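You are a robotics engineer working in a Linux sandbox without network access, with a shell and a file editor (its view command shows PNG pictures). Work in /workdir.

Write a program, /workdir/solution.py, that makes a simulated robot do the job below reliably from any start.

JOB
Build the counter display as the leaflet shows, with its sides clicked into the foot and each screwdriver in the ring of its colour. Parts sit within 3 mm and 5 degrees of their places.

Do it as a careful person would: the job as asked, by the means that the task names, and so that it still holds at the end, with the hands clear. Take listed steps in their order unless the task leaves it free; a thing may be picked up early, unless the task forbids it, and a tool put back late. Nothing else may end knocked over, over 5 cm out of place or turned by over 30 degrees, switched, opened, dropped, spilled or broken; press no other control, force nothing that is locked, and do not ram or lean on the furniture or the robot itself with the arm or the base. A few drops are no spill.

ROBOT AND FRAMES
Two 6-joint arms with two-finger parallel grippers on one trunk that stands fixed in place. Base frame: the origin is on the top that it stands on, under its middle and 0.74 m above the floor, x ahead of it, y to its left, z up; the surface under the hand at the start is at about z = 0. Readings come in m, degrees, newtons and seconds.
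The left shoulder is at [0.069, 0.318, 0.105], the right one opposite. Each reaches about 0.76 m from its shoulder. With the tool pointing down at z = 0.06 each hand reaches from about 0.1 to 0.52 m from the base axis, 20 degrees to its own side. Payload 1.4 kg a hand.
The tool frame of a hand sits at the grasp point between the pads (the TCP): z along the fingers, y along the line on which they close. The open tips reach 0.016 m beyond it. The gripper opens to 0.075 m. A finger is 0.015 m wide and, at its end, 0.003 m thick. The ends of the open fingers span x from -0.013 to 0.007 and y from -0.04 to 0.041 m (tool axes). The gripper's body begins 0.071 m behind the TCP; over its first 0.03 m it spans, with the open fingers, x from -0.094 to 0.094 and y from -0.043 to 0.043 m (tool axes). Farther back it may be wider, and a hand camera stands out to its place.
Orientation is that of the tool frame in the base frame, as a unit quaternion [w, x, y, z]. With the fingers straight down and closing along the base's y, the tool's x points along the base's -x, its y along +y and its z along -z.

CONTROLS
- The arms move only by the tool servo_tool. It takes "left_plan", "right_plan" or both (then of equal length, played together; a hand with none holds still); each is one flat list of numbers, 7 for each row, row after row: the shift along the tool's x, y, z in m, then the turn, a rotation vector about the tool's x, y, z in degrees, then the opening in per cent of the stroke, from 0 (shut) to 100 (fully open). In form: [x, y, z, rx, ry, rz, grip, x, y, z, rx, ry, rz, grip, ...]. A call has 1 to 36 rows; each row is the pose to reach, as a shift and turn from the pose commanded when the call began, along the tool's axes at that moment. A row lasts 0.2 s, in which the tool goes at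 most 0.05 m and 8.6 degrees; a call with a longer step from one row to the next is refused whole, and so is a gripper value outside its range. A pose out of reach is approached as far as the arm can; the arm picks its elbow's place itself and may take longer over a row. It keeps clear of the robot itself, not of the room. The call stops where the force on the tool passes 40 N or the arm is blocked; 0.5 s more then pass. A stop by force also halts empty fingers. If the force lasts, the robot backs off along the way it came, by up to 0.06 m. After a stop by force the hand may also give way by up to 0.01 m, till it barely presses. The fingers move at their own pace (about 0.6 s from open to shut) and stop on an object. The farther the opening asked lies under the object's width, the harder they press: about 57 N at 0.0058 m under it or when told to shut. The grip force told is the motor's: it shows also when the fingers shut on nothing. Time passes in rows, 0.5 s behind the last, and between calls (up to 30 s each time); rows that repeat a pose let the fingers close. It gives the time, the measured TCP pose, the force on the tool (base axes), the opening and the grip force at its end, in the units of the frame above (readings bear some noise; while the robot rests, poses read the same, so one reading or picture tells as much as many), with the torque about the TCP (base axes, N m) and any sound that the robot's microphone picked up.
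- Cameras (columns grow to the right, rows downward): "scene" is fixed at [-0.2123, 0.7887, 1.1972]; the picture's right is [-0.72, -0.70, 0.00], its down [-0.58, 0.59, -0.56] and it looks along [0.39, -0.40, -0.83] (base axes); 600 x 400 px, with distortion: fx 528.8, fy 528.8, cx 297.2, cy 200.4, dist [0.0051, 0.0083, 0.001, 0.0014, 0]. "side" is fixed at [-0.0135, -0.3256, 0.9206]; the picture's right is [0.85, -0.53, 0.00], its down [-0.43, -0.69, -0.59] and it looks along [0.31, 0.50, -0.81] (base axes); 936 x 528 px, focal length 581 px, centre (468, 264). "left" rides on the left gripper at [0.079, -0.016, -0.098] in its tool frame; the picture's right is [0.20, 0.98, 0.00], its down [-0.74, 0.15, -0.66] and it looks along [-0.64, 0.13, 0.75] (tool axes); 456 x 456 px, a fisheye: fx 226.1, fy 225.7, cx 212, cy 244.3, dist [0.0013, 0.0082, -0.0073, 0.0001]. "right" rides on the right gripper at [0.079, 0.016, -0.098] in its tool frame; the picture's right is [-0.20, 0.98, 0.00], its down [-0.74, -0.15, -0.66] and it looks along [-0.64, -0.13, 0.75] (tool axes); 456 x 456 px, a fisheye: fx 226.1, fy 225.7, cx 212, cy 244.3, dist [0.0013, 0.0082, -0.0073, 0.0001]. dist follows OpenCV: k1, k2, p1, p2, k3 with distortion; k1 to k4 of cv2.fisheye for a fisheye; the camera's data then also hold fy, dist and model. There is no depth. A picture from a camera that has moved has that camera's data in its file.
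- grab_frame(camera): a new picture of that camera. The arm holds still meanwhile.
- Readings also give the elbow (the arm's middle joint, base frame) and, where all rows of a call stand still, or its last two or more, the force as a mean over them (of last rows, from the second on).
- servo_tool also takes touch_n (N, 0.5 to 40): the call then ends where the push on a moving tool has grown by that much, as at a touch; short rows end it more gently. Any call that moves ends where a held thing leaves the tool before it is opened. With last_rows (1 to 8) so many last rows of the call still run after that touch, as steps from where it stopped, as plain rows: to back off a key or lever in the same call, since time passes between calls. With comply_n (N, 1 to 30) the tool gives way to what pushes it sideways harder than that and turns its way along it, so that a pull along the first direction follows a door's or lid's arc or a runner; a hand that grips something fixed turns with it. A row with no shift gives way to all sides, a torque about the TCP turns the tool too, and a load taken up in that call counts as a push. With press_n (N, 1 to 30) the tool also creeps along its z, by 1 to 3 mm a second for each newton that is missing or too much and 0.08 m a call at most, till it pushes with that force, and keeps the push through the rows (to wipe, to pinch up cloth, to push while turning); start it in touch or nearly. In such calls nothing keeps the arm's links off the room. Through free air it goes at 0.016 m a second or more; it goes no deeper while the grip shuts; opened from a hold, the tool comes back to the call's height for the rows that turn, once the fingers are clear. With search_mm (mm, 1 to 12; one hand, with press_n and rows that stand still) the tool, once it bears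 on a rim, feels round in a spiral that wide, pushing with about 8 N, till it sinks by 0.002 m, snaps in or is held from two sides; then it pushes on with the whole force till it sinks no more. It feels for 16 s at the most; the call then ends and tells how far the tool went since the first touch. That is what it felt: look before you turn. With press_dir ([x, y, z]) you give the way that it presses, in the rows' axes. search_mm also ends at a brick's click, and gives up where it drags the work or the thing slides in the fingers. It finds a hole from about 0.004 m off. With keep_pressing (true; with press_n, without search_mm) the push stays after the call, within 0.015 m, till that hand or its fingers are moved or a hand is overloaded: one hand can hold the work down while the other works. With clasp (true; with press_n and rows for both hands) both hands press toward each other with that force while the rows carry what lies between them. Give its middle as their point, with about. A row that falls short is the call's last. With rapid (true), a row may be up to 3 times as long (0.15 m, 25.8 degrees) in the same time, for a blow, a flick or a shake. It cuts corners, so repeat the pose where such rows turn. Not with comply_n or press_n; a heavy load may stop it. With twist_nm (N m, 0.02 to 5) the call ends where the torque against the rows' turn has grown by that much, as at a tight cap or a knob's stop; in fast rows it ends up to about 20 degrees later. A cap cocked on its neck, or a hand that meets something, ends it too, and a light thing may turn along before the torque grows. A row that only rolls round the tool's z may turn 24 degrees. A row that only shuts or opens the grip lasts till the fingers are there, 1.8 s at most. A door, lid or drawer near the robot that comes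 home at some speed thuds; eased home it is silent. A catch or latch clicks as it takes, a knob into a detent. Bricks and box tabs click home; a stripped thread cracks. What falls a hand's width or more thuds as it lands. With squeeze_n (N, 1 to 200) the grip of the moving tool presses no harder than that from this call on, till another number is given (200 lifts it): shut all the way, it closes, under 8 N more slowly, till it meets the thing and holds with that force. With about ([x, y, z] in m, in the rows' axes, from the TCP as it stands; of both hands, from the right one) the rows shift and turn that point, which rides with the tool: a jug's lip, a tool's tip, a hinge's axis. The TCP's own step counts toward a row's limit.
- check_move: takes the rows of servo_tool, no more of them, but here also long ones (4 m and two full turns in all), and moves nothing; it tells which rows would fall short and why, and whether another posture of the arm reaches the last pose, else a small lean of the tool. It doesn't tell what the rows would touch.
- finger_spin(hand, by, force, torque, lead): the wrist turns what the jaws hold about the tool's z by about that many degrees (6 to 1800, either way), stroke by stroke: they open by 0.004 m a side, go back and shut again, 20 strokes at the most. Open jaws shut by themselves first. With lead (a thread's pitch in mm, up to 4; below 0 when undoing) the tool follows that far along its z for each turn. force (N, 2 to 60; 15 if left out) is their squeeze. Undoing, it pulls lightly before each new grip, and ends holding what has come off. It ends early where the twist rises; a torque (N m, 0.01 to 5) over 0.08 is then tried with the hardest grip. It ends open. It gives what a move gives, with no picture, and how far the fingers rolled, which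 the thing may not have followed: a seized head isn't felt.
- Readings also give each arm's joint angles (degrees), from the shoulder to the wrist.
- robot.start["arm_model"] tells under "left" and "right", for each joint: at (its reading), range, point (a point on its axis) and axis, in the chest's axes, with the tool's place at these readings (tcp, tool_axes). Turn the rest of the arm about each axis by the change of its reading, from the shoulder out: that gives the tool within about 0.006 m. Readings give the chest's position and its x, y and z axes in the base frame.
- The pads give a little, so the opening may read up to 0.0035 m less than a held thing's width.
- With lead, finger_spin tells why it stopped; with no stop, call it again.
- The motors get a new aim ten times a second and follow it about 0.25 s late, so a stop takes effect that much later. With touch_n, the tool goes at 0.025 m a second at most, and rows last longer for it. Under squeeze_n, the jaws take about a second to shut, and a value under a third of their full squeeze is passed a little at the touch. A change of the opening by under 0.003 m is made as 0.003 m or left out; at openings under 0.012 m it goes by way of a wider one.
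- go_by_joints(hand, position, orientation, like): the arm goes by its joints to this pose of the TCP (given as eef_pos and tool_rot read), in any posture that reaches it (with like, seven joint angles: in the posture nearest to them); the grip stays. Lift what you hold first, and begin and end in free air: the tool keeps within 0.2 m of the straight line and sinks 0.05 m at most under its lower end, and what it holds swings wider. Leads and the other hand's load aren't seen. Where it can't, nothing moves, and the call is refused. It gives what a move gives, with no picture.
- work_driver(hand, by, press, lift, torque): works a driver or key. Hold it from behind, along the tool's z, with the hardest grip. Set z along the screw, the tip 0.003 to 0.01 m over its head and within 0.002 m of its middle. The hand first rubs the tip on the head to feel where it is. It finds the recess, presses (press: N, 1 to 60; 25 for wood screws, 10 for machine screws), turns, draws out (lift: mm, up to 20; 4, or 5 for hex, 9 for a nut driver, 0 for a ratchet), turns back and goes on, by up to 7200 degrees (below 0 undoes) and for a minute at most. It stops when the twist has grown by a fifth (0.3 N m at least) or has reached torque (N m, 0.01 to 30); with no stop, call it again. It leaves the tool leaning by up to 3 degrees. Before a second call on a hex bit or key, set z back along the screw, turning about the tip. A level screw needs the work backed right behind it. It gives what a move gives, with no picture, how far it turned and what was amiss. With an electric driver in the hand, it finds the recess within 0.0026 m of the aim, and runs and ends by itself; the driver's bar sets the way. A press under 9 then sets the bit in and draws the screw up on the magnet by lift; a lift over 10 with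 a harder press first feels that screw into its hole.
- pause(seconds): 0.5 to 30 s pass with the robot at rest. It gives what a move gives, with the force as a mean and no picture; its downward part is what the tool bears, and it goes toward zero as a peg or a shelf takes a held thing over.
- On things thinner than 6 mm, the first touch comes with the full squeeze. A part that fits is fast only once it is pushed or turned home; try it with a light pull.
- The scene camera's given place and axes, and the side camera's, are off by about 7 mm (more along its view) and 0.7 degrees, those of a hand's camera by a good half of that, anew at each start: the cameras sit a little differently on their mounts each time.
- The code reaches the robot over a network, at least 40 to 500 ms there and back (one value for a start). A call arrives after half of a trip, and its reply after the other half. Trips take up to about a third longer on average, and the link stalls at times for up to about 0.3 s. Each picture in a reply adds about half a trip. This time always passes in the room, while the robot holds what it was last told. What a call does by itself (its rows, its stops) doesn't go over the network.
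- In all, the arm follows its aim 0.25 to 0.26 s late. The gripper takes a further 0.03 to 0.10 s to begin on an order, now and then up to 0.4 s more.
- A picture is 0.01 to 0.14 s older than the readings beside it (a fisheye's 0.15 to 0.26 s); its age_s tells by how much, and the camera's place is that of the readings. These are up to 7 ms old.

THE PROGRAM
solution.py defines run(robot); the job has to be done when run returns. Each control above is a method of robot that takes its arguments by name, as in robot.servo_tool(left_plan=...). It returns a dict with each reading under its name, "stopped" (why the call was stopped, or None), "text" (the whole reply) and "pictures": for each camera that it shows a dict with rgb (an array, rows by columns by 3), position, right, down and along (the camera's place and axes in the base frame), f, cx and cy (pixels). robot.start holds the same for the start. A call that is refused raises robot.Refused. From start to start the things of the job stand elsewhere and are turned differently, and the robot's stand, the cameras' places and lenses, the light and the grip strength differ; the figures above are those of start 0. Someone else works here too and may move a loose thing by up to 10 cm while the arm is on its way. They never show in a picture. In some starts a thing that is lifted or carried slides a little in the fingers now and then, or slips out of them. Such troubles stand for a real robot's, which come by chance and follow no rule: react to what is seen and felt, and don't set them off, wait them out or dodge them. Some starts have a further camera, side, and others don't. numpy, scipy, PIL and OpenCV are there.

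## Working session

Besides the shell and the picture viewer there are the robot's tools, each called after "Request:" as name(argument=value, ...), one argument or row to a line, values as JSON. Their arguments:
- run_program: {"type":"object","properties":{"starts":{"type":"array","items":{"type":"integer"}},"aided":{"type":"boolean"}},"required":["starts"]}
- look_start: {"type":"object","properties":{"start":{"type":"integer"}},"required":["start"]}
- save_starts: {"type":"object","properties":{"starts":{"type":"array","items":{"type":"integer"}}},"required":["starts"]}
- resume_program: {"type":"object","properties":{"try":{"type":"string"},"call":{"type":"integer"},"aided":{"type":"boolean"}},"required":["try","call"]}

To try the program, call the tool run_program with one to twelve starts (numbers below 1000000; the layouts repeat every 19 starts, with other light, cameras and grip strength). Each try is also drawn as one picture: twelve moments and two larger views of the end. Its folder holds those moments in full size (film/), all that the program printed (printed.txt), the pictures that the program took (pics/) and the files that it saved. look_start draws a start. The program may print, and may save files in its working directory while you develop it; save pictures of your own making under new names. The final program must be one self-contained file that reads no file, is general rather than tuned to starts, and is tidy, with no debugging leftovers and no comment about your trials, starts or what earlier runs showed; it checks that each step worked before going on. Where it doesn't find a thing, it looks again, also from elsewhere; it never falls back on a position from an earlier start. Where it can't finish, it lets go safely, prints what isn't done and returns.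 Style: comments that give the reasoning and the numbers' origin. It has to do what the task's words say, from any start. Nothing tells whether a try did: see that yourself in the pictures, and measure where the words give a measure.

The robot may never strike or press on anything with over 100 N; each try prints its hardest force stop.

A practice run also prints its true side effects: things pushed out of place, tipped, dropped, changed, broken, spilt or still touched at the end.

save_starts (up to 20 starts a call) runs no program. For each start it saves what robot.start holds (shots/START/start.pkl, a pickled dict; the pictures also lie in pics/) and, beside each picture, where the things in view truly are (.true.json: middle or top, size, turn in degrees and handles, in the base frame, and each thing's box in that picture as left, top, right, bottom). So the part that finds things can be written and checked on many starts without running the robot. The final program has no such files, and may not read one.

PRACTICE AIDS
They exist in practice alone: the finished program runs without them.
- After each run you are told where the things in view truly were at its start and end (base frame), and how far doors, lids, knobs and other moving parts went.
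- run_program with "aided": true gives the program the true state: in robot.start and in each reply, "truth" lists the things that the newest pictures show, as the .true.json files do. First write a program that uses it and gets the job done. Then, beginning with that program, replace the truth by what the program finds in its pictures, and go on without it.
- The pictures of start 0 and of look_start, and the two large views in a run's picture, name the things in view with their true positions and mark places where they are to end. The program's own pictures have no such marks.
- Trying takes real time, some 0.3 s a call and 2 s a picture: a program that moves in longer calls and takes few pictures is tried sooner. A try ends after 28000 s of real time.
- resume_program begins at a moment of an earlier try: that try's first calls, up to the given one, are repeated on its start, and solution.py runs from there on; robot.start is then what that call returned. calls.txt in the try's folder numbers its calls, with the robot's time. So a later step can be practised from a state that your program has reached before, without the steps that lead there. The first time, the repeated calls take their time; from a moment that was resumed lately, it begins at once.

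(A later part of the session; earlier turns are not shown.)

```bash
cd /workdir; ls; wc -l src/*
```

```text
__pycache__
dev
pics
runs
shots
solution.py
src
start0
v
   181 src/a_geometry.py
   269 src/b_shapes.py
   687 src/c_vision.py
   139 src/d_planner.py
   191 src/e_robot.py
   337 src/f_grasps.py
   211 src/g_handling.py
   418 src/h_job.py
  2433 total
```

```bash
cd /workdir; cat src/e_robot.py
```

```text
# ---------------------------------------------------------------------------------------------
# Moving and looking
# ---------------------------------------------------------------------------------------------

STROKE = 0.075
# Degrees that each joint gives per N m, measured by pressing: its motor's spring and its flex.
GIVE = np.array([0.72, 0.77, 0.87, 6.0, 6.3, 6.3])
PARK = {"left": np.array([70.0, -35, 105, 55, 0, 0]), "right": np.array([-45.0, -35, 105, 55, 0, 0])}
TABLE = (np.array([0.0, -0.65]), np.array([0.62, 0.9]))   # the part of the table that the arms reach
SURE = 1.35   # a mark from World.find that only the thing itself gets
# Postures that keep the hand over 0.24 m high. The second set is for what the first did not show.
SWEEPS = [{"left": [(10, -25, 95, 75, 0, 0), (-25, -15, 85, 80, -20, -45), (-60, -30, 100, 80, 15, 10),
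                    (25, -5, 75, 80, 25, 50), (50, -40, 103, 82, -5, -10), (80, -30, 100, 80, -20, 20)],
           "right": [(5, -35, 100, 82, 0, 0), (35, -15, 85, 80, 20, 45), (65, -5, 75, 80, -20, -20)]},
          {"left": [(100, -10, 80, 80, 0, 60), (35, 5, 65, 80, 0, -60), (-10, -45, 104, 82, 0, 0),
                    (-45, 5, 65, 80, 0, 60), (-70, -10, 80, 80, 0, -60)],
           "right": [(-20, -10, 80, 80, 0, -50), (25, -40, 103, 82, 0, 0), (50, 10, 60, 80, 0, 60)]}]


class Worker:
    def __init__(self, robot):
        self.robot, self.world = robot, World(robot.start)
        self.things, self.arms = self.world.things, self.world.arms
        self.grips = dict.fromkeys(HANDS, 100.0)
        self.sounds = ""
        for hand in HANDS:
            self.world.fit_fingers(self.world.picture(hand, robot.start["pictures"][hand]))

    def play(self, arm, reads, grip=None, **options):
        """Sends poses, given as they would be read in free air. arm.aim is that pose for the
        present command."""
        if grip is not None:
            self.grips[arm.name] = float(np.clip(100 * grip / STROKE, 0, 100))
        for k in range(0, len(reads), 26):   # so few rows never turn by half a turn
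            steps = to_step(inverse(arm.aim) @ np.array(reads[k:k + 26]))
            rows = np.c_[steps[:, :3], np.degrees(steps[:, 3:]), np.full(len(steps), self.grips[arm.name])]
            try:
                reply = self.robot.servo_tool(**{arm.name + "_plan": rows.ravel().tolist()}, **options)
            except self.robot.Refused as refusal:
                raise Trouble(f"a move was refused: {refusal}") from None
            self.sounds += str(reply.get("heard", ""))
            for each in self.arms.values():
                each.note(reply)
            if reply["stopped"]:
                arm.aim = arm.read
                raise Trouble(f"the {arm.name} arm was stopped: {reply['stopped']}")
            arm.aim = reads[k + len(steps) - 1]

    def glide(self, arm, reads, slack):
        """A move through free air. It teaches how far the arm comes to rest off its command, and
        counts as held up where that changes by more than the slack and what the way explains."""
        far, turned = gap(np.array([arm.aim, *reads[:-1]]), np.array(reads))
        way = np.maximum(far, 0.003 * turned).sum()
        self.play(arm, reads)
        short = gap(arm.aim, arm.read)[0]
        if short > slack + min(0.15 * way, 0.02):
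            self.play(arm, self.line(arm, arm.read_joints))   # takes the push off
            raise Trouble(f"the {arm.name} arm was held up {short / MM:.0f} mm from its aim")
        # Each rest scatters by about 0.8 mm, so a short move is believed only by half.
        arm.aim = between(arm.aim, arm.read, min(1.0, 0.5 + way / 0.04))

    def line(self, arm, joints, pace=0.012):
        """Readings on the straight way to a posture. The last is repeated, as the arm follows late."""
        goal = link_poses(arm.base, joints)[-1]
        far, turned = gap(arm.aim, goal)
        count = int(max(far, turned * 0.003) / pace) + 1
        return [*between(arm.aim, goal, np.arange(1, count + 1) / count), goal, goal]

    def posture(self, arm, tool):
        joints, room = arm.solve(tool)
        if room < -1 or not np.allclose(arm.tool(joints), tool, atol=0.003):
            raise Trouble(f"out of the {arm.name} arm's reach")
        return joints

    def move(self, arm, tool, tolerance=0.003, pace=0.012):
        """Goes straight to a true pose, then works off what friction left over."""
        for _ in range(4):
            self.glide(arm, self.line(arm, self.posture(arm, tool), pace), max(2 * tolerance, 0.009))
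            far, turned = gap(arm.place(), tool)
            if max(far, turned * 0.002) < tolerance:
                break

    def exert(self, arm, tool, wrench, pace):
        """Holds a true pose and exerts a force and a torque (about the base's origin). The joints
        are springs, so each is aimed beyond its place by its own share of the load; a plain aim
        along the force would tip the wrist."""
        joints = self.posture(arm, tool)
        self.play(arm, self.line(arm, joints + GIVE * (wrench @ joint_axes(*arm.truth(joints))), pace))

    def bear(self, arm, tool, force=0.0, pace=0.004):
        """Holds a true pose and bears down with a force."""
        down = np.array([0, 0, -force])
        self.exert(arm, tool, np.r_[down, np.cross(tool[:3, 3], down)], pace)

    def held(self, arm):
        return next((thing for thing in self.world.known() if thing.parent is arm), None)

    def space(self, arm, **options):
        thing = self.held(arm)
        return Space(self.world, arm, arm.width, thing and (thing, thing.pose), **options)

    def travel(self, arm, joints):
        """Goes to a posture by a free way."""
        way, reads = self.space(arm).route(arm.read_joints, joints), self.line(arm, arm.read_joints)[:-3]
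        for a, b in zip(way, way[1:]):
            poses = link_poses(arm.base, np.linspace(a, b, 20))[-1]
            far, turned = gap(poses[:-1], poses[1:])
            count = int(19 * max(far.max() / 0.036, turned.max() / 6.5) * np.pi / 2) + 1
            shares = (1 - np.cos(np.pi * np.arange(1, count + 1) / count)) / 2   # eases in and out
            reads += list(link_poses(arm.base, a + np.outer(shares, b - a))[-1])
        self.glide(arm, reads + reads[-1:] * 2, 0.01)

    def grip(self, arm, width):
        self.play(arm, [arm.aim] * 2, width)

    def snap(self, name):
        return self.world.picture(name, self.robot.grab_frame(camera=name)["pictures"][name])

    def look(self, name, picture=None):
        """Fits a new picture. Gives the sights by thing; those that it doesn't bear out change nothing."""
        world, picture = self.world, picture or self.snap(name)
        things, doubted, aimed = world.known(), {}, False
        for thing in things:
            if thing.parent in self.arms.values():
                thing.loosen(spread(0.3, 0.3), inverse(thing.pose))
        while True:
            standing = [s.thing for s in world.sights(picture, things) if not s.thing.rides(picture.camera.parent)]
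            if standing and (aimed or world.blur(picture, standing) > 4):
                world.aim(picture, standing)
            sights, cover = world.fit(picture, lambda: world.sights(picture, things), (10, 7, 5, 3, 2, 2))
            weak = [sight for sight in sights if sight.support < 0.45]
            if not weak:
                world.commit(cover)
                break
            world.trial = np.zeros(len(world.trial))
            if not aimed and len(weak) > 0.5 * len(sights):
                aimed = True
                continue
            doubted.update({sight.thing: sight for sight in weak})
            things = [thing for thing in things if thing not in doubted]
        return picture, {**doubted, **{sight.thing: sight for sight in sights}}

    def rise(self, arm):
        """Straight up from the start, till the hand is above everything. That high, the wrist only
        reaches with the fingers tilted outward."""
        tool, yaw = arm.place(), turn(2, arm.read_joints[0])
        goal = shift(*tool[:2, 3], 0.29) @ yaw @ turn(1, -36) @ inverse(shift(*tool[:3, 3]) @ yaw) @ tool
        self.move(arm, goal, 0.02, pace=0.02)

    def discover(self, picture, sights, marks):
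        """Looks in a picture for all that is not yet surely found. The parts lie round the foot."""
        foot = self.things["foot"]
        for thing in marks:
            if thing in sights and sights[thing].support < 0.3 and sights[thing].worth.sum() > 20:
                marks[thing] = 0
            if marks[thing] > SURE or (thing.name in DRIVERS and not picture.fisheye):
                continue
            if thing.name == "rest":
                self.world.fill_rest()
            if thing is foot:
                marks[thing] = self.world.find(picture, thing, *TABLE, marks[thing])
            elif foot.pose is not None:
                middle = foot.place()[:2, 3]
                marks[thing] = self.world.find(picture, thing, np.maximum(TABLE[0], middle - 0.5),
                                               np.minimum(TABLE[1], middle + 0.5), marks[thing])

    def survey(self):
        """Finds all parts. The sweeps, with the wrists turned this way and that, also show the arms' errors."""
        marks = {thing: 0 for thing in self.things.values() if thing.name not in IN_REST}
        for hand, arm in self.arms.items():
            if arm.place()[2, 3] < 0.2:
                self.rise(arm)
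            self.travel(arm, PARK[hand])
        for name in self.world.cameras:
            if name not in HANDS:
                self.discover(*self.look(name), marks)
        for sweeps in SWEEPS:
            for hand, arm in self.arms.items():
                for joints in sweeps[hand]:
                    self.travel(arm, np.array(joints, float))
                    picture = self.snap(hand)
                    self.world.fit_fingers(picture)
                    self.discover(*self.look(hand, picture), marks)
                self.travel(arm, PARK[hand])
            if min(marks.values()) > 0:
                break
        missing = [thing.name for thing in marks if thing.pose is None and thing.name != "leaflet"]
        if missing:
            raise Trouble("not found: " + ", ".join(missing))
        across = [thing.place()[1, 3] for thing in self.world.known() if thing.name not in RINGS]
        self.world.breadth = (min(across), max(across))
```

```bash
cd /workdir; cat src/h_job.py
```

```text
# ---------------------------------------------------------------------------------------------
# The job
# ---------------------------------------------------------------------------------------------

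WEIGHT = 1.2   # N, about each part's; so much is handed to its seat before the fingers open


class Seat:
    """Where a part goes. `goals` are its equally good final poses in the base part's axes, `points`
    those of its points that enter the openings, `entry` the height over the goal at which they meet
    the rims, `play` the clearance there in x and y (m), and `loose` how far off it may come to rest
    once it is in. It is let go `drop` over the goal, leaning by `lean`; the hand may brush `ignore`."""

    def __init__(self, part, base, goals, points, entry, play, loose, drop=0.0, lean=0, ignore=()):
        self.part, self.base, self.goals = part, base, np.reshape(goals, (-1, 4, 4))
        self.points, self.entry, self.play, self.loose = np.array(points, float), entry, np.array(play), loose
        self.drop, self.lean, self.ignore, self.goal = drop, turn(1, lean), ignore, self.goals[0]
        self.rise = entry + 0.015 - drop   # from so far over its release the part comes straight down
        self.arm = self.hand = None        # the arm that brings it, and the hand's pose that was planned
        self.misses, self.done = 0, False

    def releases(self):
        return self.base.place() @ up(self.drop) @ self.goals @ self.lean

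    def offsets(self):
        """How far the entering points are off their final places, in the base part's axes."""
        return carry(inverse(self.base.place()) @ self.part.place(), self.points) - carry(self.goal, self.points)

    def astray(self):
        """Whether the part is too far off: the job allows 3 mm, less what a picture may be wrong by."""
        return np.abs(self.offsets()).max() > 0.0022

    def needs_fetching(self):
        """Not so if the part was let go there, or slipped out right over its place: then a look comes first."""
        part = self.part
        if part.pose is None:
            return self.arm is None or gap(part.lost, self.base.place() @ self.goal)[0] > self.entry + 0.03
        return part.parent is not self.base or (part.name == "sign" and part.lost is None and self.astray())

    def tool(self, height, spot=(0, 0)):
        """The hand's pose that holds the part this high over its goal."""
        return self.base.place() @ shift(*spot, height) @ self.goal @ self.lean @ inverse(self.part.pose)


ENDS = [(0, -SIDE_Y * MM, 0), (0, SIDE_Y * MM, 0)]


def side_seat(side, base, goal):
    return Seat(side, base, goal, [(0, 0, -TAB_DEPTH * MM)], TAB_DEPTH * MM, (0.0025, 0.0005), spread(1, 1))


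def rest_seat(panel, rest):
    """A panel's own slot in the rest."""
    if panel.name != "sign":
        return side_seat(panel, rest, IN_REST[panel.name])
    goal = IN_REST["sign"]
    return Seat(panel, rest, goal @ turn(2, np.array([0, 180])), ENDS, REST_TOP * MM - goal[2, 3], (0.003, 0.001), spread(2, 2))


def seats(things):
    """The leaflet's steps 2 to 7, in its order."""
    foot = things["foot"]
    out = [side_seat(things[name], foot, shift(0, y * MM, FOOT_TOP * MM))
           for name, y in (("first side", SIDE_Y), ("second side", -SIDE_Y))]
    # For the rear finger to clear the upper rail, the lower one leans forward. At 8 degrees its
    # slots take up to 9 mm of the tenons; it is let go at 6 and slides down the rest by itself.
    out += [Seat(things[name], foot, shift(x * MM, 0, (FOOT_TOP + z) * MM), ENDS, TENON_HEIGHT * MM,
                 (0.0015, 0.0005), spread((0.4, 0.4, 4), (1.5, 1, 0.1)), *way)
            for (name, (x, z)), way in zip(STEPS.items(), [(), (0.01, -8, [things["three-hole rail"]])])]
    out.append(Seat(things["sign"], foot, shift(FORK_X * MM, 0, (FOOT_TOP + FORK_BOTTOM) * MM) @ turn(2, np.array([0, 180])),
                    ENDS, (POST_TOP - FORK_BOTTOM) * MM, (0.0015, 0.01), spread((0.3, 4, 0.3), (0.1, 1, 0.1))))
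    for name, colour in DRIVERS.items():
        rail, shaft = next(rail for rail in RINGS if colour in RINGS[rail]), things[name].shape.shaft
        goals = shift(0, RINGS[rail][colour] * MM, RAIL_TOP * MM) @ turn(2, np.arange(0, 360, 10))
        out.append(Seat(things[name], things[rail], goals, [(0, 0, -shaft)], shaft, (0.002, 0.002), spread(1, (2, 2, 8))))
    return out


class Builder(Handler):
    def __init__(self, robot):
        super().__init__(robot)
        self.seats = seats(self.things)
        self.friction = 4.0   # N, a first guess for sliding the foot

    def face_front(self):
        """Finds the foot's front: pale lettering runs 60 mm either way from the middle of that face."""
        foot = self.things["foot"]
        y, z = grid(np.arange(-115, 116, 5.0), [10, 13, 16])
        face, middle, ends = np.c_[np.full(len(y), -66.0), y, z] * MM, np.abs(y) < 55, np.abs(y) > 75
        flips = (0, 180)
        for arm, k in self.viewpoints(*((carry(pose, face[::8]), -pose[:3, 0]) for pose in foot.place() @ turn(2, flips))):
            picture = self.watch(arm, foot)[0]
            eye, points = arm.camera.place(), carry(foot.place() @ turn(2, flips[k]), face)
            pixels = picture.pixels(carry(inverse(eye), points))
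            seen = picture.within(pixels) & ~hidden(eye[:3, 3], points, join(self.world.boxes(), self.world.arm_boxes()))
            green = sample(picture.rgb, pixels[None])[0, :, 1]   # purple has little of it
            if min((seen & middle).sum(), (seen & ends).sum()) > 12:
                paler = green[seen & middle].mean() / np.median(green[seen & ends])
                foot.turn_over(turn(2, flips[k] + 180 * (paler < 1.3)))
                return
        raise Trouble("the foot's front can't be seen")

    def slide(self, way):
        """Pinches the foot and slides it along a way, as far as one hold serves and the foot follows."""
        foot, holds, arms = self.things["foot"], foot_holds(), list(self.arms.values())
        tools = (way @ holds.poses[:, None]).reshape(-1, 4, 4)
        ratings = np.array([Space(self.world, arm, holds.opening, ignore=[foot], others=False).rate(
            tools, tools @ shift(z=-holds.back)).reshape(-1, len(way)) for arm in arms])
        counts = np.logical_and.accumulate(ratings > GOOD, -1).sum(-1)
        k, j = np.unravel_index((counts - 20 * holds.costs + ratings.mean(-1) - 99 * (counts < 3)).argmax(), counts.shape)
        arm, hold = arms[k], holds.poses[j]
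        if counts[k, j] < 3:
            raise Trouble("no hand can slide the foot")
        self.park(self.other(arm))
        if not self.reach(arm, foot, hold, holds):
            return
        self.grip(arm, 0)
        for poses in np.array_split(way[1:counts[k, j]], counts[k, j] // 3):
            if abs(arm.width - holds.width) > 0.005:
                break
            foot.attach(arm)
            try:
                for pose in poses:
                    self.drag(arm, pose, hold)
                self.bear(arm, arm.place())
            finally:
                arm.loosen(2 * SLOP)   # what is left of the pull bends the arm
                foot.loosen(spread(2, 3), hold)
                foot.settle(*foot.shape.stances[0])
            self.examine([arm], foot, spread((4, 4, 0), (0, 0, 5)), hold)
            moved, turned = gap(foot.place(), poses[-1])
            if moved > 0.025 or turned > 15:
                break
        self.grip(arm, holds.opening)
        self.move(arm, arm.place() @ shift(z=-holds.back - 0.03), 0.005, pace=0.008)
        self.watch(arm, foot)

    def drag(self, arm, pose, hold):
        """One step of a slide. Friction would bend the arm by 30 mm, so it is added to the aim: it
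        acts against the step as if at 75 mm, the mean radius of the foot's underside. How strong it
        is, is learnt from how far the foot falls short."""
        def way_left():
            level = arm.place() @ inverse(hold)
            x, y = carry(inverse(pose), level[:3, 3])[:2]
            return -np.array([x, y, 0.075 * np.radians(heading((inverse(pose) @ level)[:3, 0]))])

        for _ in range(3):
            x, y, spin = direction = unit(way_left())
            self.exert(arm, pose @ hold, self.friction * np.array([x, y, 0, 0, 0, 0.075 * spin]) @ adjoint(inverse(pose)), 0.006)
            self.friction = np.clip(self.friction + 120 * way_left() @ direction, 1, 14)
            if np.linalg.norm(way_left()) < 0.006:
                break

    def outlook(self, remaining):
        """How well the arms reach the hardest of these seats, as the foot now lies."""
        before, ratings = self.world.save(), []
        for seat in remaining:
            ratings.append(Planner(self.world, seat.part, seat.releases(), seat.rise, seat.ignore).wanted.max())
            seat.part.reset(seat.base, seat.goal, seat.loose)
        self.world.restore(before)
        return min(ratings)

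    def set_foot(self):
        """Step 1. The arms can only build with the front roughly toward them and at a fair
        distance, so a foot that lies otherwise is slid there."""
        foot = self.things["foot"]
        for _ in range(10):
            if foot.lost is not None:
                self.search(foot)
            if abs(heading(foot.place()[:3, 0])) < 25 and self.outlook(self.seats) > 0.3:
                return
            self.put_down()
            way, asides = turning_way(self.world)
            if asides:
                thing, spots = asides.popitem()
                holds = holds_for(thing)
                self.lay_down(thing, spots[self.obtain(thing, lambda: spots, holds.lift)], holds)
            else:
                self.slide(way)
        raise Trouble("the foot would not slide to where the arms can build")

    def post(self, seat):
        """Sends the free hand to where its camera shows the held part and its openings, across the pads."""
        arm, helper = seat.arm, self.other(seat.arm)
        rims = carry(seat.base.place() @ up(seat.entry + MM) @ seat.goal, seat.points)
        points = np.vstack([carry(seat.part.place(), seat.part.shape.skin(0.1)), *np.linspace(rims, rims + [0, 0, 0.03], 8)])
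        across = arm.place()[:3, 1]
        facing = unit(across * np.sign(across @ (helper.base[:3, 3] - rims[0])) + [0, 0, 0.5])
        later = [arm.solve(seat.tool(seat.drop) @ shift(z=-back))[0] for back in (0, 0.06)]
        score, joints = plan_view(self.world, helper, points, facing, [None, *later])
        if score > 0:
            self.travel(helper, joints)

    def sight_in(self, seat):
        """Measures the held part against its base with both hands' cameras."""
        arm, root, planned = seat.arm, seat.base.root(), seat.base.place()
        root.loosen(spread((0.5, 0.5, 0), (0, 0, 0.2)))
        views = self.inspect(arm, self.other(arm))
        if max(borne_out(sights, root) for sights in views) < 0.5:
            root.lose()
            raise Trouble(f"the {root.name} is not where it was")
        if max(borne_out(sights, seat.part) for sights in views) < 0.4:
            raise Trouble(f"the {seat.part.name} can't be made out in the hand")
        moved, turned = gap(planned, seat.base.place())
        if moved > 0.012 or turned > 5:
            raise Trouble(f"the {root.name} has been moved")
        # A driver may hang at any turn, so if it has rolled in the pads, the hand needn't follow.
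        seat.goal = seat.goals[gap(seat.goals @ inverse(seat.part.pose), seat.hand)[1].argmin()]

    def engage(self, seat, depth=0.007):
        """Gets the part into its openings. The arm rests less exactly than their play, so it pecks:
        each miss rules out the place where it came down. Gives the place that let it in."""
        arm, above = seat.arm, seat.entry + 0.005
        spots = np.stack(grid(*[np.linspace(-0.004, 0.004, 33)] * 2), -1)
        odds = 1 / (1 + (spots ** 2).sum(1) / 0.0012 ** 2) ** 2
        hits = 1 / (1 + (((spots[:, None] - spots) / (seat.play + 0.0003)) ** 4).sum(-1))
        for _ in range(14):
            spot = spots[(hits @ odds).argmax()]
            self.move(arm, seat.tool(above, spot), 0.002, pace=0.006)
            self.sight_in(seat)
            self.move(arm, seat.tool(above, spot), 0.001)
            where = seat.offsets().mean(0)[:2]
            for force in (0,) if seat.drop else (0, 4):   # just inside, friction may hold it
                self.bear(arm, seat.tool(seat.entry - depth, spot), force, pace=0.002)
                if seat.offsets()[:, 2].mean() > seat.entry - 0.2 * depth:
                    break
                arm.loosen(SLOP)   # a rim may bend the arm, which the readings don't tell
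                self.sight_in(seat)
                if seat.offsets()[:, 2].max() < seat.entry - 0.4 * depth:
                    return seat.offsets().mean(0)[:2] * (seat.play < 0.005)
            odds *= 1 - 0.7 * hits[np.linalg.norm(spots - where, axis=1).argmin()]
            self.bear(arm, seat.tool(above, spot))
        raise Trouble(f"the {seat.part.name} does not go in")

    def sink(self, seat, spot):
        """Lowers a part that is in its openings, in stages, so that a jam is felt before it builds up force."""
        arm = seat.arm
        for height in [*np.arange(seat.entry - 0.018, 0.008, -0.028), seat.drop]:
            self.bear(arm, seat.tool(height, spot), WEIGHT * (height == 0), pace=0.005)
            if seat.offsets()[:, 2].min() > height + 0.008:
                self.bear(arm, seat.tool(seat.entry + 0.008, spot))
                raise Trouble(f"the {seat.part.name} jams")

    def click(self, seat, spot):
        """Pushes a side home, harder and harder till its catch is heard. So hard a push may be stopped
        as blocked. That is passed over: to draw back after the click would lift the foot."""
        def push(force):
            with contextlib.suppress(Trouble):
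                self.bear(seat.arm, seat.tool(0, spot), force)

        for newtons in range(5, 35, 5):
            push(newtons)
            if "snap" in self.sounds or "click" in self.sounds:
                push(0)
                return
        self.bear(seat.arm, seat.tool(seat.entry + 0.008, spot))
        raise Trouble(f"the {seat.part.name} did not click")

    def centre(self, seat, spot):
        """The sign has no stop along its forks, so it is set down anew till it is seen in the middle."""
        arm = seat.arm
        for _ in range(6):
            self.sight_in(seat)
            if abs(seat.offsets()[:, 1].mean()) < 0.0008:
                return
            self.move(arm, seat.tool(0.008, spot), 0.001, pace=0.005)
            self.bear(arm, seat.tool(0, spot), WEIGHT)

    def release(self, seat):
        """Lets the part go and draws the fingers off it."""
        part, arm, rear = seat.part, seat.arm, seat.part.place() @ shift(0.02, 0, 0.006)
        part.reset(seat.base, seat.goal, seat.loose)
        self.grip(arm, arm.width + (0.005 if seat.drop else 0.014))
        if seat.drop:   # more lean, about the rear finger's tip, frees it from between the rails
            self.bear(arm, rear @ shift(0.001) @ turn(1, -5) @ inverse(rear) @ arm.place())
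        self.move(arm, arm.place() @ shift(z=-holds_for(part).back), 0.005, pace=0.008)

    def press(self, seat, force):
        """A rail that tips as it is let go wedges on its tenons. The shut fingers, turned as they
        held it, push on its highest part: the edge, beyond the 20 mm tenons, levers it free."""
        slope = (inverse(seat.base.place() @ seat.goal) @ seat.part.place())[2, :2]
        x, y = np.clip(slope * [1, 4], [-0.015, -0.06], [0.015, 0.06])
        tips = shift(*-seat.hand[:3, 3]) @ seat.hand @ shift(z=-TIP_REACH)

        def tool(height):
            return seat.base.place() @ seat.goal @ shift(x, y, height + RAIL_TOP * MM) @ seat.lean @ tips

        self.move(seat.arm, tool(0.035))
        self.grip(seat.arm, 0)
        self.move(seat.arm, tool(0.02), 0.001, pace=0.006)
        self.bear(seat.arm, tool(0), force)
        self.bear(seat.arm, tool(0.035))
        self.grip(seat.arm, 0.04)

    def confirm(self, seat):
        """Looks at a part that has been let go. One view alone may show it edge-on and mislead, so
        both hands look; if they don't see it, they look from elsewhere."""
        part, front = seat.part, unit(seat.base.place()[:3, :3] @ [-1, 0, 1])
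        part.reset(seat.base, seat.goal, seat.loose)
        elsewhere = ([arm] for arm, _ in self.viewpoints((carry(part.place(), part.shape.skin(0.1)), front)))
        for arms in itertools.chain([[seat.arm, self.other(seat.arm)]], elsewhere):
            if max(borne_out(sights, part) for sights in self.examine(arms, part, spread((3, 3, 7), 3))) > 0.45:
                return
        seat.done = False
        part.lose()
        self.search(part)   # if it is nowhere else, the next attempt looks at its place again
        raise Trouble(f"the {part.name} is not in its place")

    def hover(self, seat, height):
        """Brings the part over its place. A long move ends up to 20 mm off, so it ends higher if it can."""
        arm, heights = seat.arm, height + np.array([0.025, 0.012, 0])
        joints, room = arm.solve(seat.tool(heights))
        free = (room > 3) & (self.space(arm).clearance(joints) > 0.008)
        self.go(arm, seat.tool(heights[np.r_[free[:-1], True].argmax()]))
        self.move(arm, seat.tool(height), 0.005)

    def insert(self, seat):
        """Fetches the part and lowers it into its openings. Gives the place that let it in."""
        seat.goal = seat.goals[self.obtain(seat.part, seat.releases, seat.rise, seat.ignore)]
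        seat.arm, seat.hand = seat.part.parent, seat.goal @ inverse(seat.part.pose)
        seat.misses += 1
        self.park(self.other(seat.arm))
        self.hover(seat, seat.entry + 0.018)
        self.post(seat)
        self.sight_in(seat)
        self.sounds = ""
        spot = self.engage(seat)
        self.sink(seat, spot)
        seat.misses = 0
        return spot

    def install(self, seat):
        part = seat.part
        if seat.misses > 1 and part.name not in IN_REST:   # another hold may show it better
            seat.misses = 0
            self.put_down()
        if seat.needs_fetching():
            spot = self.insert(seat)
            if part.name == "sign":
                self.centre(seat, spot)
            elif part.name in IN_REST:
                self.click(seat, spot)
            self.release(seat)
        self.confirm(seat)
        for force in (6, 10, 14):
            if part.name in RINGS and seat.offsets()[:, 2].max() > 0.002:
                self.press(seat, force)
                self.confirm(seat)
        # A clicked side or a hanging driver can't be partly in place.
        if part.name in (*RINGS, "sign") and seat.astray():
            raise Trouble(f"the {part.name} sits {np.abs(seat.offsets()).max() / MM:.1f} mm off its place")
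        if part.name not in DRIVERS:   # its fit holds it more exactly than a picture tells
            along = seat.offsets()[:, 1].mean() * (part.name == "sign")
            part.reset(seat.base, shift(y=along) @ seat.goal, spread(0.2, 0.1))
        seat.done = True

    def put_down(self):
        """Empties the hands: a panel goes back into the rest, anything else onto a free spot."""
        for thing in filter(None, map(self.held, self.arms.values())):
            if thing.name in IN_REST:
                seat = rest_seat(thing, self.things["rest"])
                self.insert(seat)
                self.release(seat)
            else:
                self.lay_down(thing, Planner(self.world, thing, thing.place()[None], 0).spot(), holds_for(thing))

    def review(self):
        """Looks over the finished display, as a later step may have knocked a driver out."""
        foot = self.things["foot"]
        points = np.vstack([carry(part.place(), part.shape.skin(0.1)) for part in self.world.members(foot)])
        drivers = [seat for seat in self.seats if seat.part.name in DRIVERS]
        unseen = drivers
        for arm, _ in self.viewpoints((points[::4], unit(foot.place()[:3, :3] @ [-1, 0, 1]))):
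            sights = self.watch(arm, foot)[1].values()
            unseen = [seat for seat in unseen if borne_out(sights, seat.part) < 0.45]
            if not unseen:
                break
        for seat in unseen:
            self.install(seat)

    def insist(self, step, *arguments):
        """Does a step, and begins it anew from wherever things are if something goes wrong. Gives
        whether it was done."""
        for attempt in range(8):
            try:
                if attempt:
                    self.recover()
                step(*arguments)
                return True
            except (Trouble, ValueError) as trouble:   # a ValueError is a fit without a solution
                print(f"{step.__name__}: {trouble}")
        return False

    def withdraw(self):
        """Takes the hands away. What no place could be found for is lowered till it touches."""
        for arm in self.arms.values():
            thing = self.held(arm)
            if thing:
                with contextlib.suppress(Trouble):
                    self.play(arm, between(arm.aim, up(0.02 - arm.aim[2, 3]) @ arm.aim, np.linspace(0, 1, 26)), touch_n=4)
                self.grip(arm, STROKE)
                thing.attach(None)
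                self.recover()
            self.park(arm)

    def build(self):
        steps = [(self.survey,), (self.face_front,), (self.set_foot,), *((self.install, seat) for seat in self.seats), (self.review,)]
        finished = all(self.insist(*step) for step in steps)
        self.insist(self.put_down)
        self.insist(self.withdraw)
        if finished:
            print("The display is built.")
        else:
            print("Not done:", ", ".join(seat.part.name for seat in self.seats if not seat.done) or "the last look over it")


def run(robot):
    Builder(robot).build()
```

```bash
cd /workdir; cat src/g_handling.py
```

```text
# ---------------------------------------------------------------------------------------------
# Taking and placing parts
# ---------------------------------------------------------------------------------------------

SLIDE = spread((4.5, 0.6, 4.5), (1.2, 4.5, 1.2))   # in the tool's axes: a held thing slides along the pads
EMPTY = 0.002   # shut fingers read less than this; on the thinnest part they read 0.004 m


class Handler(Worker):
    def park(self, arm):
        if np.abs(arm.read_joints - PARK[arm.name]).max() > 5:
            self.travel(arm, PARK[arm.name])

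    def other(self, arm):
        return next(each for each in self.arms.values() if each is not arm)

    def go(self, arm, tool):
        self.travel(arm, self.posture(arm, tool))

    def watch(self, arm, *wanted):
        """Looks, and follows what has been moved on the table: the wanted things, or what they stand
        on, and whatever else is not where it was."""
        picture, sights = self.look(arm.name)
        roots = [thing.root() for thing in wanted]
        roots += [thing.root() for thing, sight in sights.items()
                  if sight.share > 0.4 and borne_out(sights.values(), thing.root()) < 0.55]
        moved = [root for root in dict.fromkeys(roots) if root.shape and root.name != "leaflet"
                 and self.world.find_near(picture, root, sights.values())]
        return self.look(arm.name, picture) if moved else (picture, sights)

    def viewpoints(self, *targets):
        """Brings the empty hands, the best view first, to where they see one of the targets (points
        and the direction that they face). Yields the arm and the target's number each time."""
        views = [(*plan_view(self.world, arm, *target), arm, k)
                 for arm in self.arms.values() if not self.held(arm) for k, target in enumerate(targets)]
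        for score, joints, arm, k in sorted(views, key=lambda view: -view[0]):
            if score > 0:
                self.park(self.other(arm))
                self.travel(arm, joints)
                yield arm, k

    def examine(self, arms, thing, sigma, about=np.eye(4)):
        """Looks with each of these hands at a thing that may be off by `sigma` about a frame in its
        axes. Gives the sights of each picture."""
        def looks(pictures):
            for arm, picture in zip(arms, pictures):
                if thing.parent in self.arms.values():
                    thing.loosen(sigma / 3, about)
                yield self.look(arm.name, picture) if picture else self.watch(arm)

        views = list(looks([None] * len(arms)))
        own = [sights[thing] for _, sights in views if thing in sights]
        if own and self.world.refit(own, sigma, about):
            views = list(looks([picture for picture, _ in views]))
        return [sights.values() for _, sights in views]

    def inspect(self, arm, *helpers):
        """Looks at a held thing, which may have slid in the pads, and at what lies round it. The
        hand's own camera sees the pads edge-on, so a helping hand's has the last word."""
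        thing = self.held(arm)
        if arm.width < EMPTY:
            raise Trouble(f"the {thing.name} is not in the hand")
        return self.examine([arm, *helpers], thing, SLIDE, inverse(thing.pose))

    def search(self, thing):
        """Looks for a missing thing with the fixed cameras and from above, first from the postures
        nearest to where it was."""
        last, mark = thing.lost[:3, 3], 0
        views = [(self.arms[hand], np.array(joints, float)) for sweeps in SWEEPS for hand in HANDS for joints in sweeps[hand]]

        def off_centre(view):
            eye = view[0].tool(view[1]) @ view[0].camera.pose
            local = carry(inverse(eye), last)
            return np.linalg.norm(local) * (2 - unit(local)[2]) ** 3

        for name in self.world.cameras:
            if name not in HANDS and thing.name not in DRIVERS:
                mark = self.world.find(self.look(name)[0], thing, *TABLE, mark)
        for arm, joints in sorted(views, key=off_centre):
            if not self.held(arm) and self.space(arm, others=False).clearance(joints[None])[0] > TRAVEL_GAP:
                self.park(self.other(arm))
                self.travel(arm, joints)
                found = self.world.find(self.watch(arm)[0], thing, *TABLE, mark)
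                if found > SURE or found == mark > 0:
                    return
                mark = found
        if thing.lost is not None:
            raise Trouble(f"the {thing.name} is nowhere to be seen")

    def reach(self, arm, thing, hold, holds):
        """Brings the open fingers round a thing, with a look at each stage. Gives up, with False,
        if the thing turns out to lie elsewhere."""
        planned = thing.place()

        def tool(back):
            return thing.place() @ hold @ shift(z=-back)

        self.grip(arm, holds.opening)
        far = holds.back + 0.05
        self.go(arm, tool(far if self.space(arm).rate(tool(far)[None], need=0.01)[0] > 0 else holds.back))
        thing.loosen(spread(1, 0.5))
        if thing.parent is self.other(arm):
            self.inspect(thing.parent, arm)
        for back, last in ((holds.back, False), (0, False), (0, True)):
            if borne_out(self.watch(arm, thing)[1].values(), thing) < 0.25:
                if thing.parent is not self.other(arm):
                    thing.root().lose()
                raise Trouble(f"the {thing.name} is not where it was")
            moved, turned = gap(planned, thing.place())
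            if moved > 0.015 or turned > 10:
                if last:
                    self.move(arm, arm.place() @ shift(z=-holds.back), 0.01)
                return False
            self.move(arm, tool(back), 0.0012 if last else min((holds.opening - holds.width) / 5, 0.003), pace=0.008)
        return True

    def clamp(self, arm, thing, hold, holds):
        """Shuts the fingers. They centre the thing and turn it flat to their pads."""
        slip = to_step(inverse(arm.place()) @ thing.place() @ hold) * [1, 0, 1, 0, 1, 0]
        self.grip(arm, 0)
        if arm.width < EMPTY or abs(arm.width - holds.width) > 0.004:   # the pads give up to 3.5 mm
            self.grip(arm, holds.opening)
            raise Trouble(f"the fingers missed the {thing.name}")
        thing.reset(arm, from_step(slip) @ inverse(hold), np.zeros(6))
        thing.loosen(spread((0.5, 0.4, 0.5), (0.7, 0.5, 0.7)), inverse(thing.pose))

    def take(self, thing, planner):
        """Picks a thing up. Where the open fingers have no room, a narrow hold fetches it out to a free spot."""
        try:
            arm, hold = planner.pick()
        except Trouble:
            if thing.name in IN_REST or planner.wanted.max() <= 0:
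                raise
            planner = Planner(self.world, thing, planner.spots()[0][:30], planner.holds.lift, narrow=True)
            arm, hold = planner.pick()
        self.park(self.other(arm))
        thing.tried.append((arm, hold))
        if self.reach(arm, thing, hold, planner.holds):
            self.clamp(arm, thing, hold, planner.holds)
            self.move(arm, up(planner.holds.lift) @ arm.place(), 0.006, pace=0.006)
            self.inspect(arm)
        else:
            thing.tried.pop()

    def hand_over(self, thing, planner):
        giver, taker = thing.parent, self.other(thing.parent)
        joints, hold = planner.meeting(giver, taker)
        self.park(taker)
        self.travel(giver, joints)
        self.inspect(giver)
        if self.reach(taker, thing, hold, planner.holds):
            self.clamp(taker, thing, hold, planner.holds)
            self.grip(giver, planner.holds.opening)
            self.move(giver, giver.place() @ shift(z=-planner.holds.back - 0.02), 0.01)
            self.inspect(taker)
            self.park(giver)

    def lay_down(self, thing, spot, holds):
        """Puts a held thing on the table or on the rest."""
        arm = thing.parent

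        def tool(height):
            return up(height) @ spot @ inverse(thing.pose)

        self.go(arm, tool(holds.lift))
        self.inspect(arm)
        self.move(arm, tool(0.006), pace=0.006)
        self.bear(arm, tool(-0.001), pace=0.002)
        self.grip(arm, arm.width + LET_GO)
        stance, sigma = thing.shape.stances[0]
        thing.loosen(spread(1.5, 3))
        thing.settle(up(spot[2, 3] - stance[2, 3]) @ stance, sigma)
        self.move(arm, arm.place() @ shift(z=-holds.back), 0.005, pace=0.008)
        self.watch(arm, thing)

    def obtain(self, thing, goals, rise, ignore=()):
        """Gets a thing into a hand that can bring it to one of its goals, which a function gives, as
        they may move. Tells which."""
        for _ in range(8):
            for root in (self.things["foot"], thing.root()):
                if root.lost is not None:
                    self.search(root)
            planner = Planner(self.world, thing, goals(), rise, ignore)
            if thing.parent not in self.arms.values():
                self.take(thing, planner)
                continue
            ratings = planner.places(thing.parent, inverse(thing.pose)[None])[0]
            if ratings.max() > 0.05:
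                return ratings.argmax()
            if thing.name in IN_REST:
                self.hand_over(thing, planner)
            else:
                self.lay_down(thing, planner.spot(), planner.holds)
        raise Trouble(f"found no hold that brings the {thing.name} to its place")

    def recover(self):
        """After a trouble: notes what has left the hands, and draws them away from what they may touch."""
        for arm in self.arms.values():
            self.play(arm, [arm.aim] * 3)   # fingers that have just lost a thing take 0.6 s to shut
            thing = self.held(arm)
            if thing and arm.width < EMPTY:
                thing.lose(fallen=True)
            if not self.held(arm) and self.grips[arm.name] == 0:
                self.grip(arm, arm.width + 0.012)
            rise, back = grid([0, 0.025, 0.05], [0] if self.held(arm) else [0, 0.04])
            ways = up(rise) @ arm.place() @ shift(z=-back)
            joints, room = arm.solve(ways)
            gaps = np.minimum(self.space(arm).clearance(joints), 0.015) - 0.01 * (rise + back)
            best = np.argmax(np.where(room > 0, gaps, -1))
            if best:
                self.move(arm, ways[best], 0.012, pace=0.006)
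```

```bash
cd /workdir; grep -v "^  look\|bear\|     in hand\|checkpoint\|seen\|found" runs/051_start103/log.txt | cut -c1-150; ls runs/051_start103 | head -30
```

```text
 FOOT MOVED
   foot [322. 366.   0.] 7 [3.1 2.9 0.1 0.  0.  0.3]
   rest [303. 101.  -0.] 9 [3.4 2.9 0.1 0.  0.  0.3]
   leaflet [513. 332.   2.] -1 [2.8 3.1 1.5 0.1 0.2 0.2]
   sign [314.  32.   4.] 99 [2.9 3.5 0.2 0.1 0.2 0.3]
   first [254. 164.  25.] 9 [3.2 2.9 0.2 0.1 0.1 0.3]
   second [264.  95.  25.] 9 [3.4 2.9 0.2 0.1 0.1 0.3]
   three [458. 358.   0.] 6 [3.1 3.  0.1 0.  0.  0.2]
   two [ 89. 487.   0.] 24 [3.2 3.  0.1 0.  0.  0.3]
   yellow [385. 557.  13.] 5 [0.2 2.9 3.2 0.3 0.2 1.1]
   blue [373. 709.  13.] 5 [0.2 3.  3.4 0.6 0.3 1.5]
   red [386. 625.  12.] 9 [0.2 3.  3.2 0.3 0.2 1.3]
   orange [233. 690.  12.] -85 [0.3 3.3 3.2 0.8 0.5 1.6]
   green [223. 562.  12.] -99 [0.2 3.1 3.  0.4 0.4 1.4]
   left [ 0.19  0.13 -0.2   5.49  0.58 -2.14  0.    0.06  0.18  0.18  0.02  0.6 ] [19.77  2.63 -1.94 -0.08 -0.41  0.07]
   right [ 0.3   0.06 -0.61 -3.09  0.68  0.04  0.    0.1   0.06  0.22  0.7   0.65] [-16.4   -1.76   1.82  -0.37  -0.7   -0.04]
 OUTLOOK 0.8
INSTALL first side t 99.2 call 32
 PICK first side left at [ 3.  0. 88.] z [ 0.5   0.   -0.87] x [-0.87  0.   -0.5 ]
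   clamp w 0.0084 [-0.3  0.  -0.2  0.  -0.1  0. ]
   call 63 None snap F [-1.5, -1.3, 15.0] w 0.0084
     confirm [-0.2  0.9  0.8] rot [ 0.3 -0.   0.1]
 DONE first side [-0.  0. -0.] rot [-0. -0. -0.]
INSTALL second side t 190.6 call 68
 PICK second side left at [ 3.  0. 88.] z [ 0.5   0.   -0.87] x [-0.87  0.   -0.5 ]
   clamp w 0.0084 [-0.6  0.  -1.1  0.  -0.1  0. ]
   call 107 None snap F [-0.2, -1.0, 14.5] w 0.0084
     confirm [0.2 0.1 0.2] rot [ 0.3 -0.2 -0.2]
 DONE second side [0. 0. 0.] rot [-0. -0. -0.]
INSTALL three-hole rail t 292.6 call 112
 PICK three-hole rail left at [ 0. 75. 20.] z [-0.    0.5  -0.87] x [-0.    0.87  0.5 ]
   clamp w 0.0395 [ 0.2  0.  -1.  -0.  -0.1 -0. ]
     confirm [-0.4  0.2  0.5 -0.4  0.2  1.7] rot [ 0.3  1.1 -0. ]
 DONE three-hole rail [ 0. -0.  0.  0. -0.  0.] rot [-0.  0. -0.]
INSTALL two-hole rail t 377.5 call 148
 PICK two-hole rail left at [  0. -15.  23.] z [-0.   -0.09 -1.  ] x [-0.   -1.    0.09]
   clamp w 0.0391 [ 0.7  0.  -1.   0.   0.3  0. ]
     confirm [ 0.  -0.4  0.1 -0.3 -0.4 -0.1] rot [-0.  -0.6  0.1]
 DONE two-hole rail [ 0. -0. -0.  0.  0. -0.] rot [ 0.  0. -0.]
INSTALL sign t 467.1 call 188
 PICK sign left at [  0. -10.  98.] z [ 0.   -0.34 -0.94] x [-0.    0.94 -0.34]
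   clamp w 0.0042 [ 0.2  0.  -0.5  0.  -0.3  0. ]
     refit sign
 MEET [-15.  -9.  99.  43.  20. -78.] at [  0. 110.  58.] z [ 0.   -0.98  0.17] x [ 0.   -0.17 -0.98]
   clamp w 0.0042 [-0.5 -0.  -1.2 -0.   0.3 -0. ]
     refit sign
install: the right arm was held up 21 mm from its aim
INSTALL sign t 567.6 call 229
install: the right arm was held up 13 mm from its aim
INSTALL sign t 573.4 call 233
install: the right arm was held up 13 mm from its aim
INSTALL sign t 579.3 call 237
install: the right arm was held up 13 mm from its aim
INSTALL sign t 585.1 call 241
install: the right arm was held up 13 mm from its aim
INSTALL sign t 591.2 call 245
install: the right arm was held up 13 mm from its aim
INSTALL sign t 597.1 call 249
install: the right arm was held up 12 mm from its aim
INSTALL sign t 602.9 call 253
install: the right arm was held up 16 mm from its aim
 MEET [ 67.   1. 114. -25.  27. -95.] at [  0. -10.  98.] z [ 0.   -0.34 -0.94] x [-0.    0.94 -0.34]
 FOOT MOVED
     refit sign
 MEET [ 34.  -1.  71.  60. -21. -54.] at [  0. -10.  98.] z [ 0.   -0.34 -0.94] x [-0.    0.94 -0.34]
   clamp w 0.0042 [ 1.2  0.  -1.  -0.   0.   0. ]
Not done: sign, yellow driver, blue driver, red driver, orange driver, green driver
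calls.txt
film
film.png
first.ck
first_above.ck
first_in.ck
foot.ck
front.ck
glide.txt
log.txt
look001.jpg
look001.pkl
look002.jpg
look002.pkl
look003.jpg
look003.pkl
look004.jpg
look004.pkl
look005.jpg
look005.pkl
look006.jpg
look006.pkl
look007.jpg
look007.pkl
look008.jpg
look008.pkl
look009.jpg
look009.pkl
look010.jpg
look010.pkl
```

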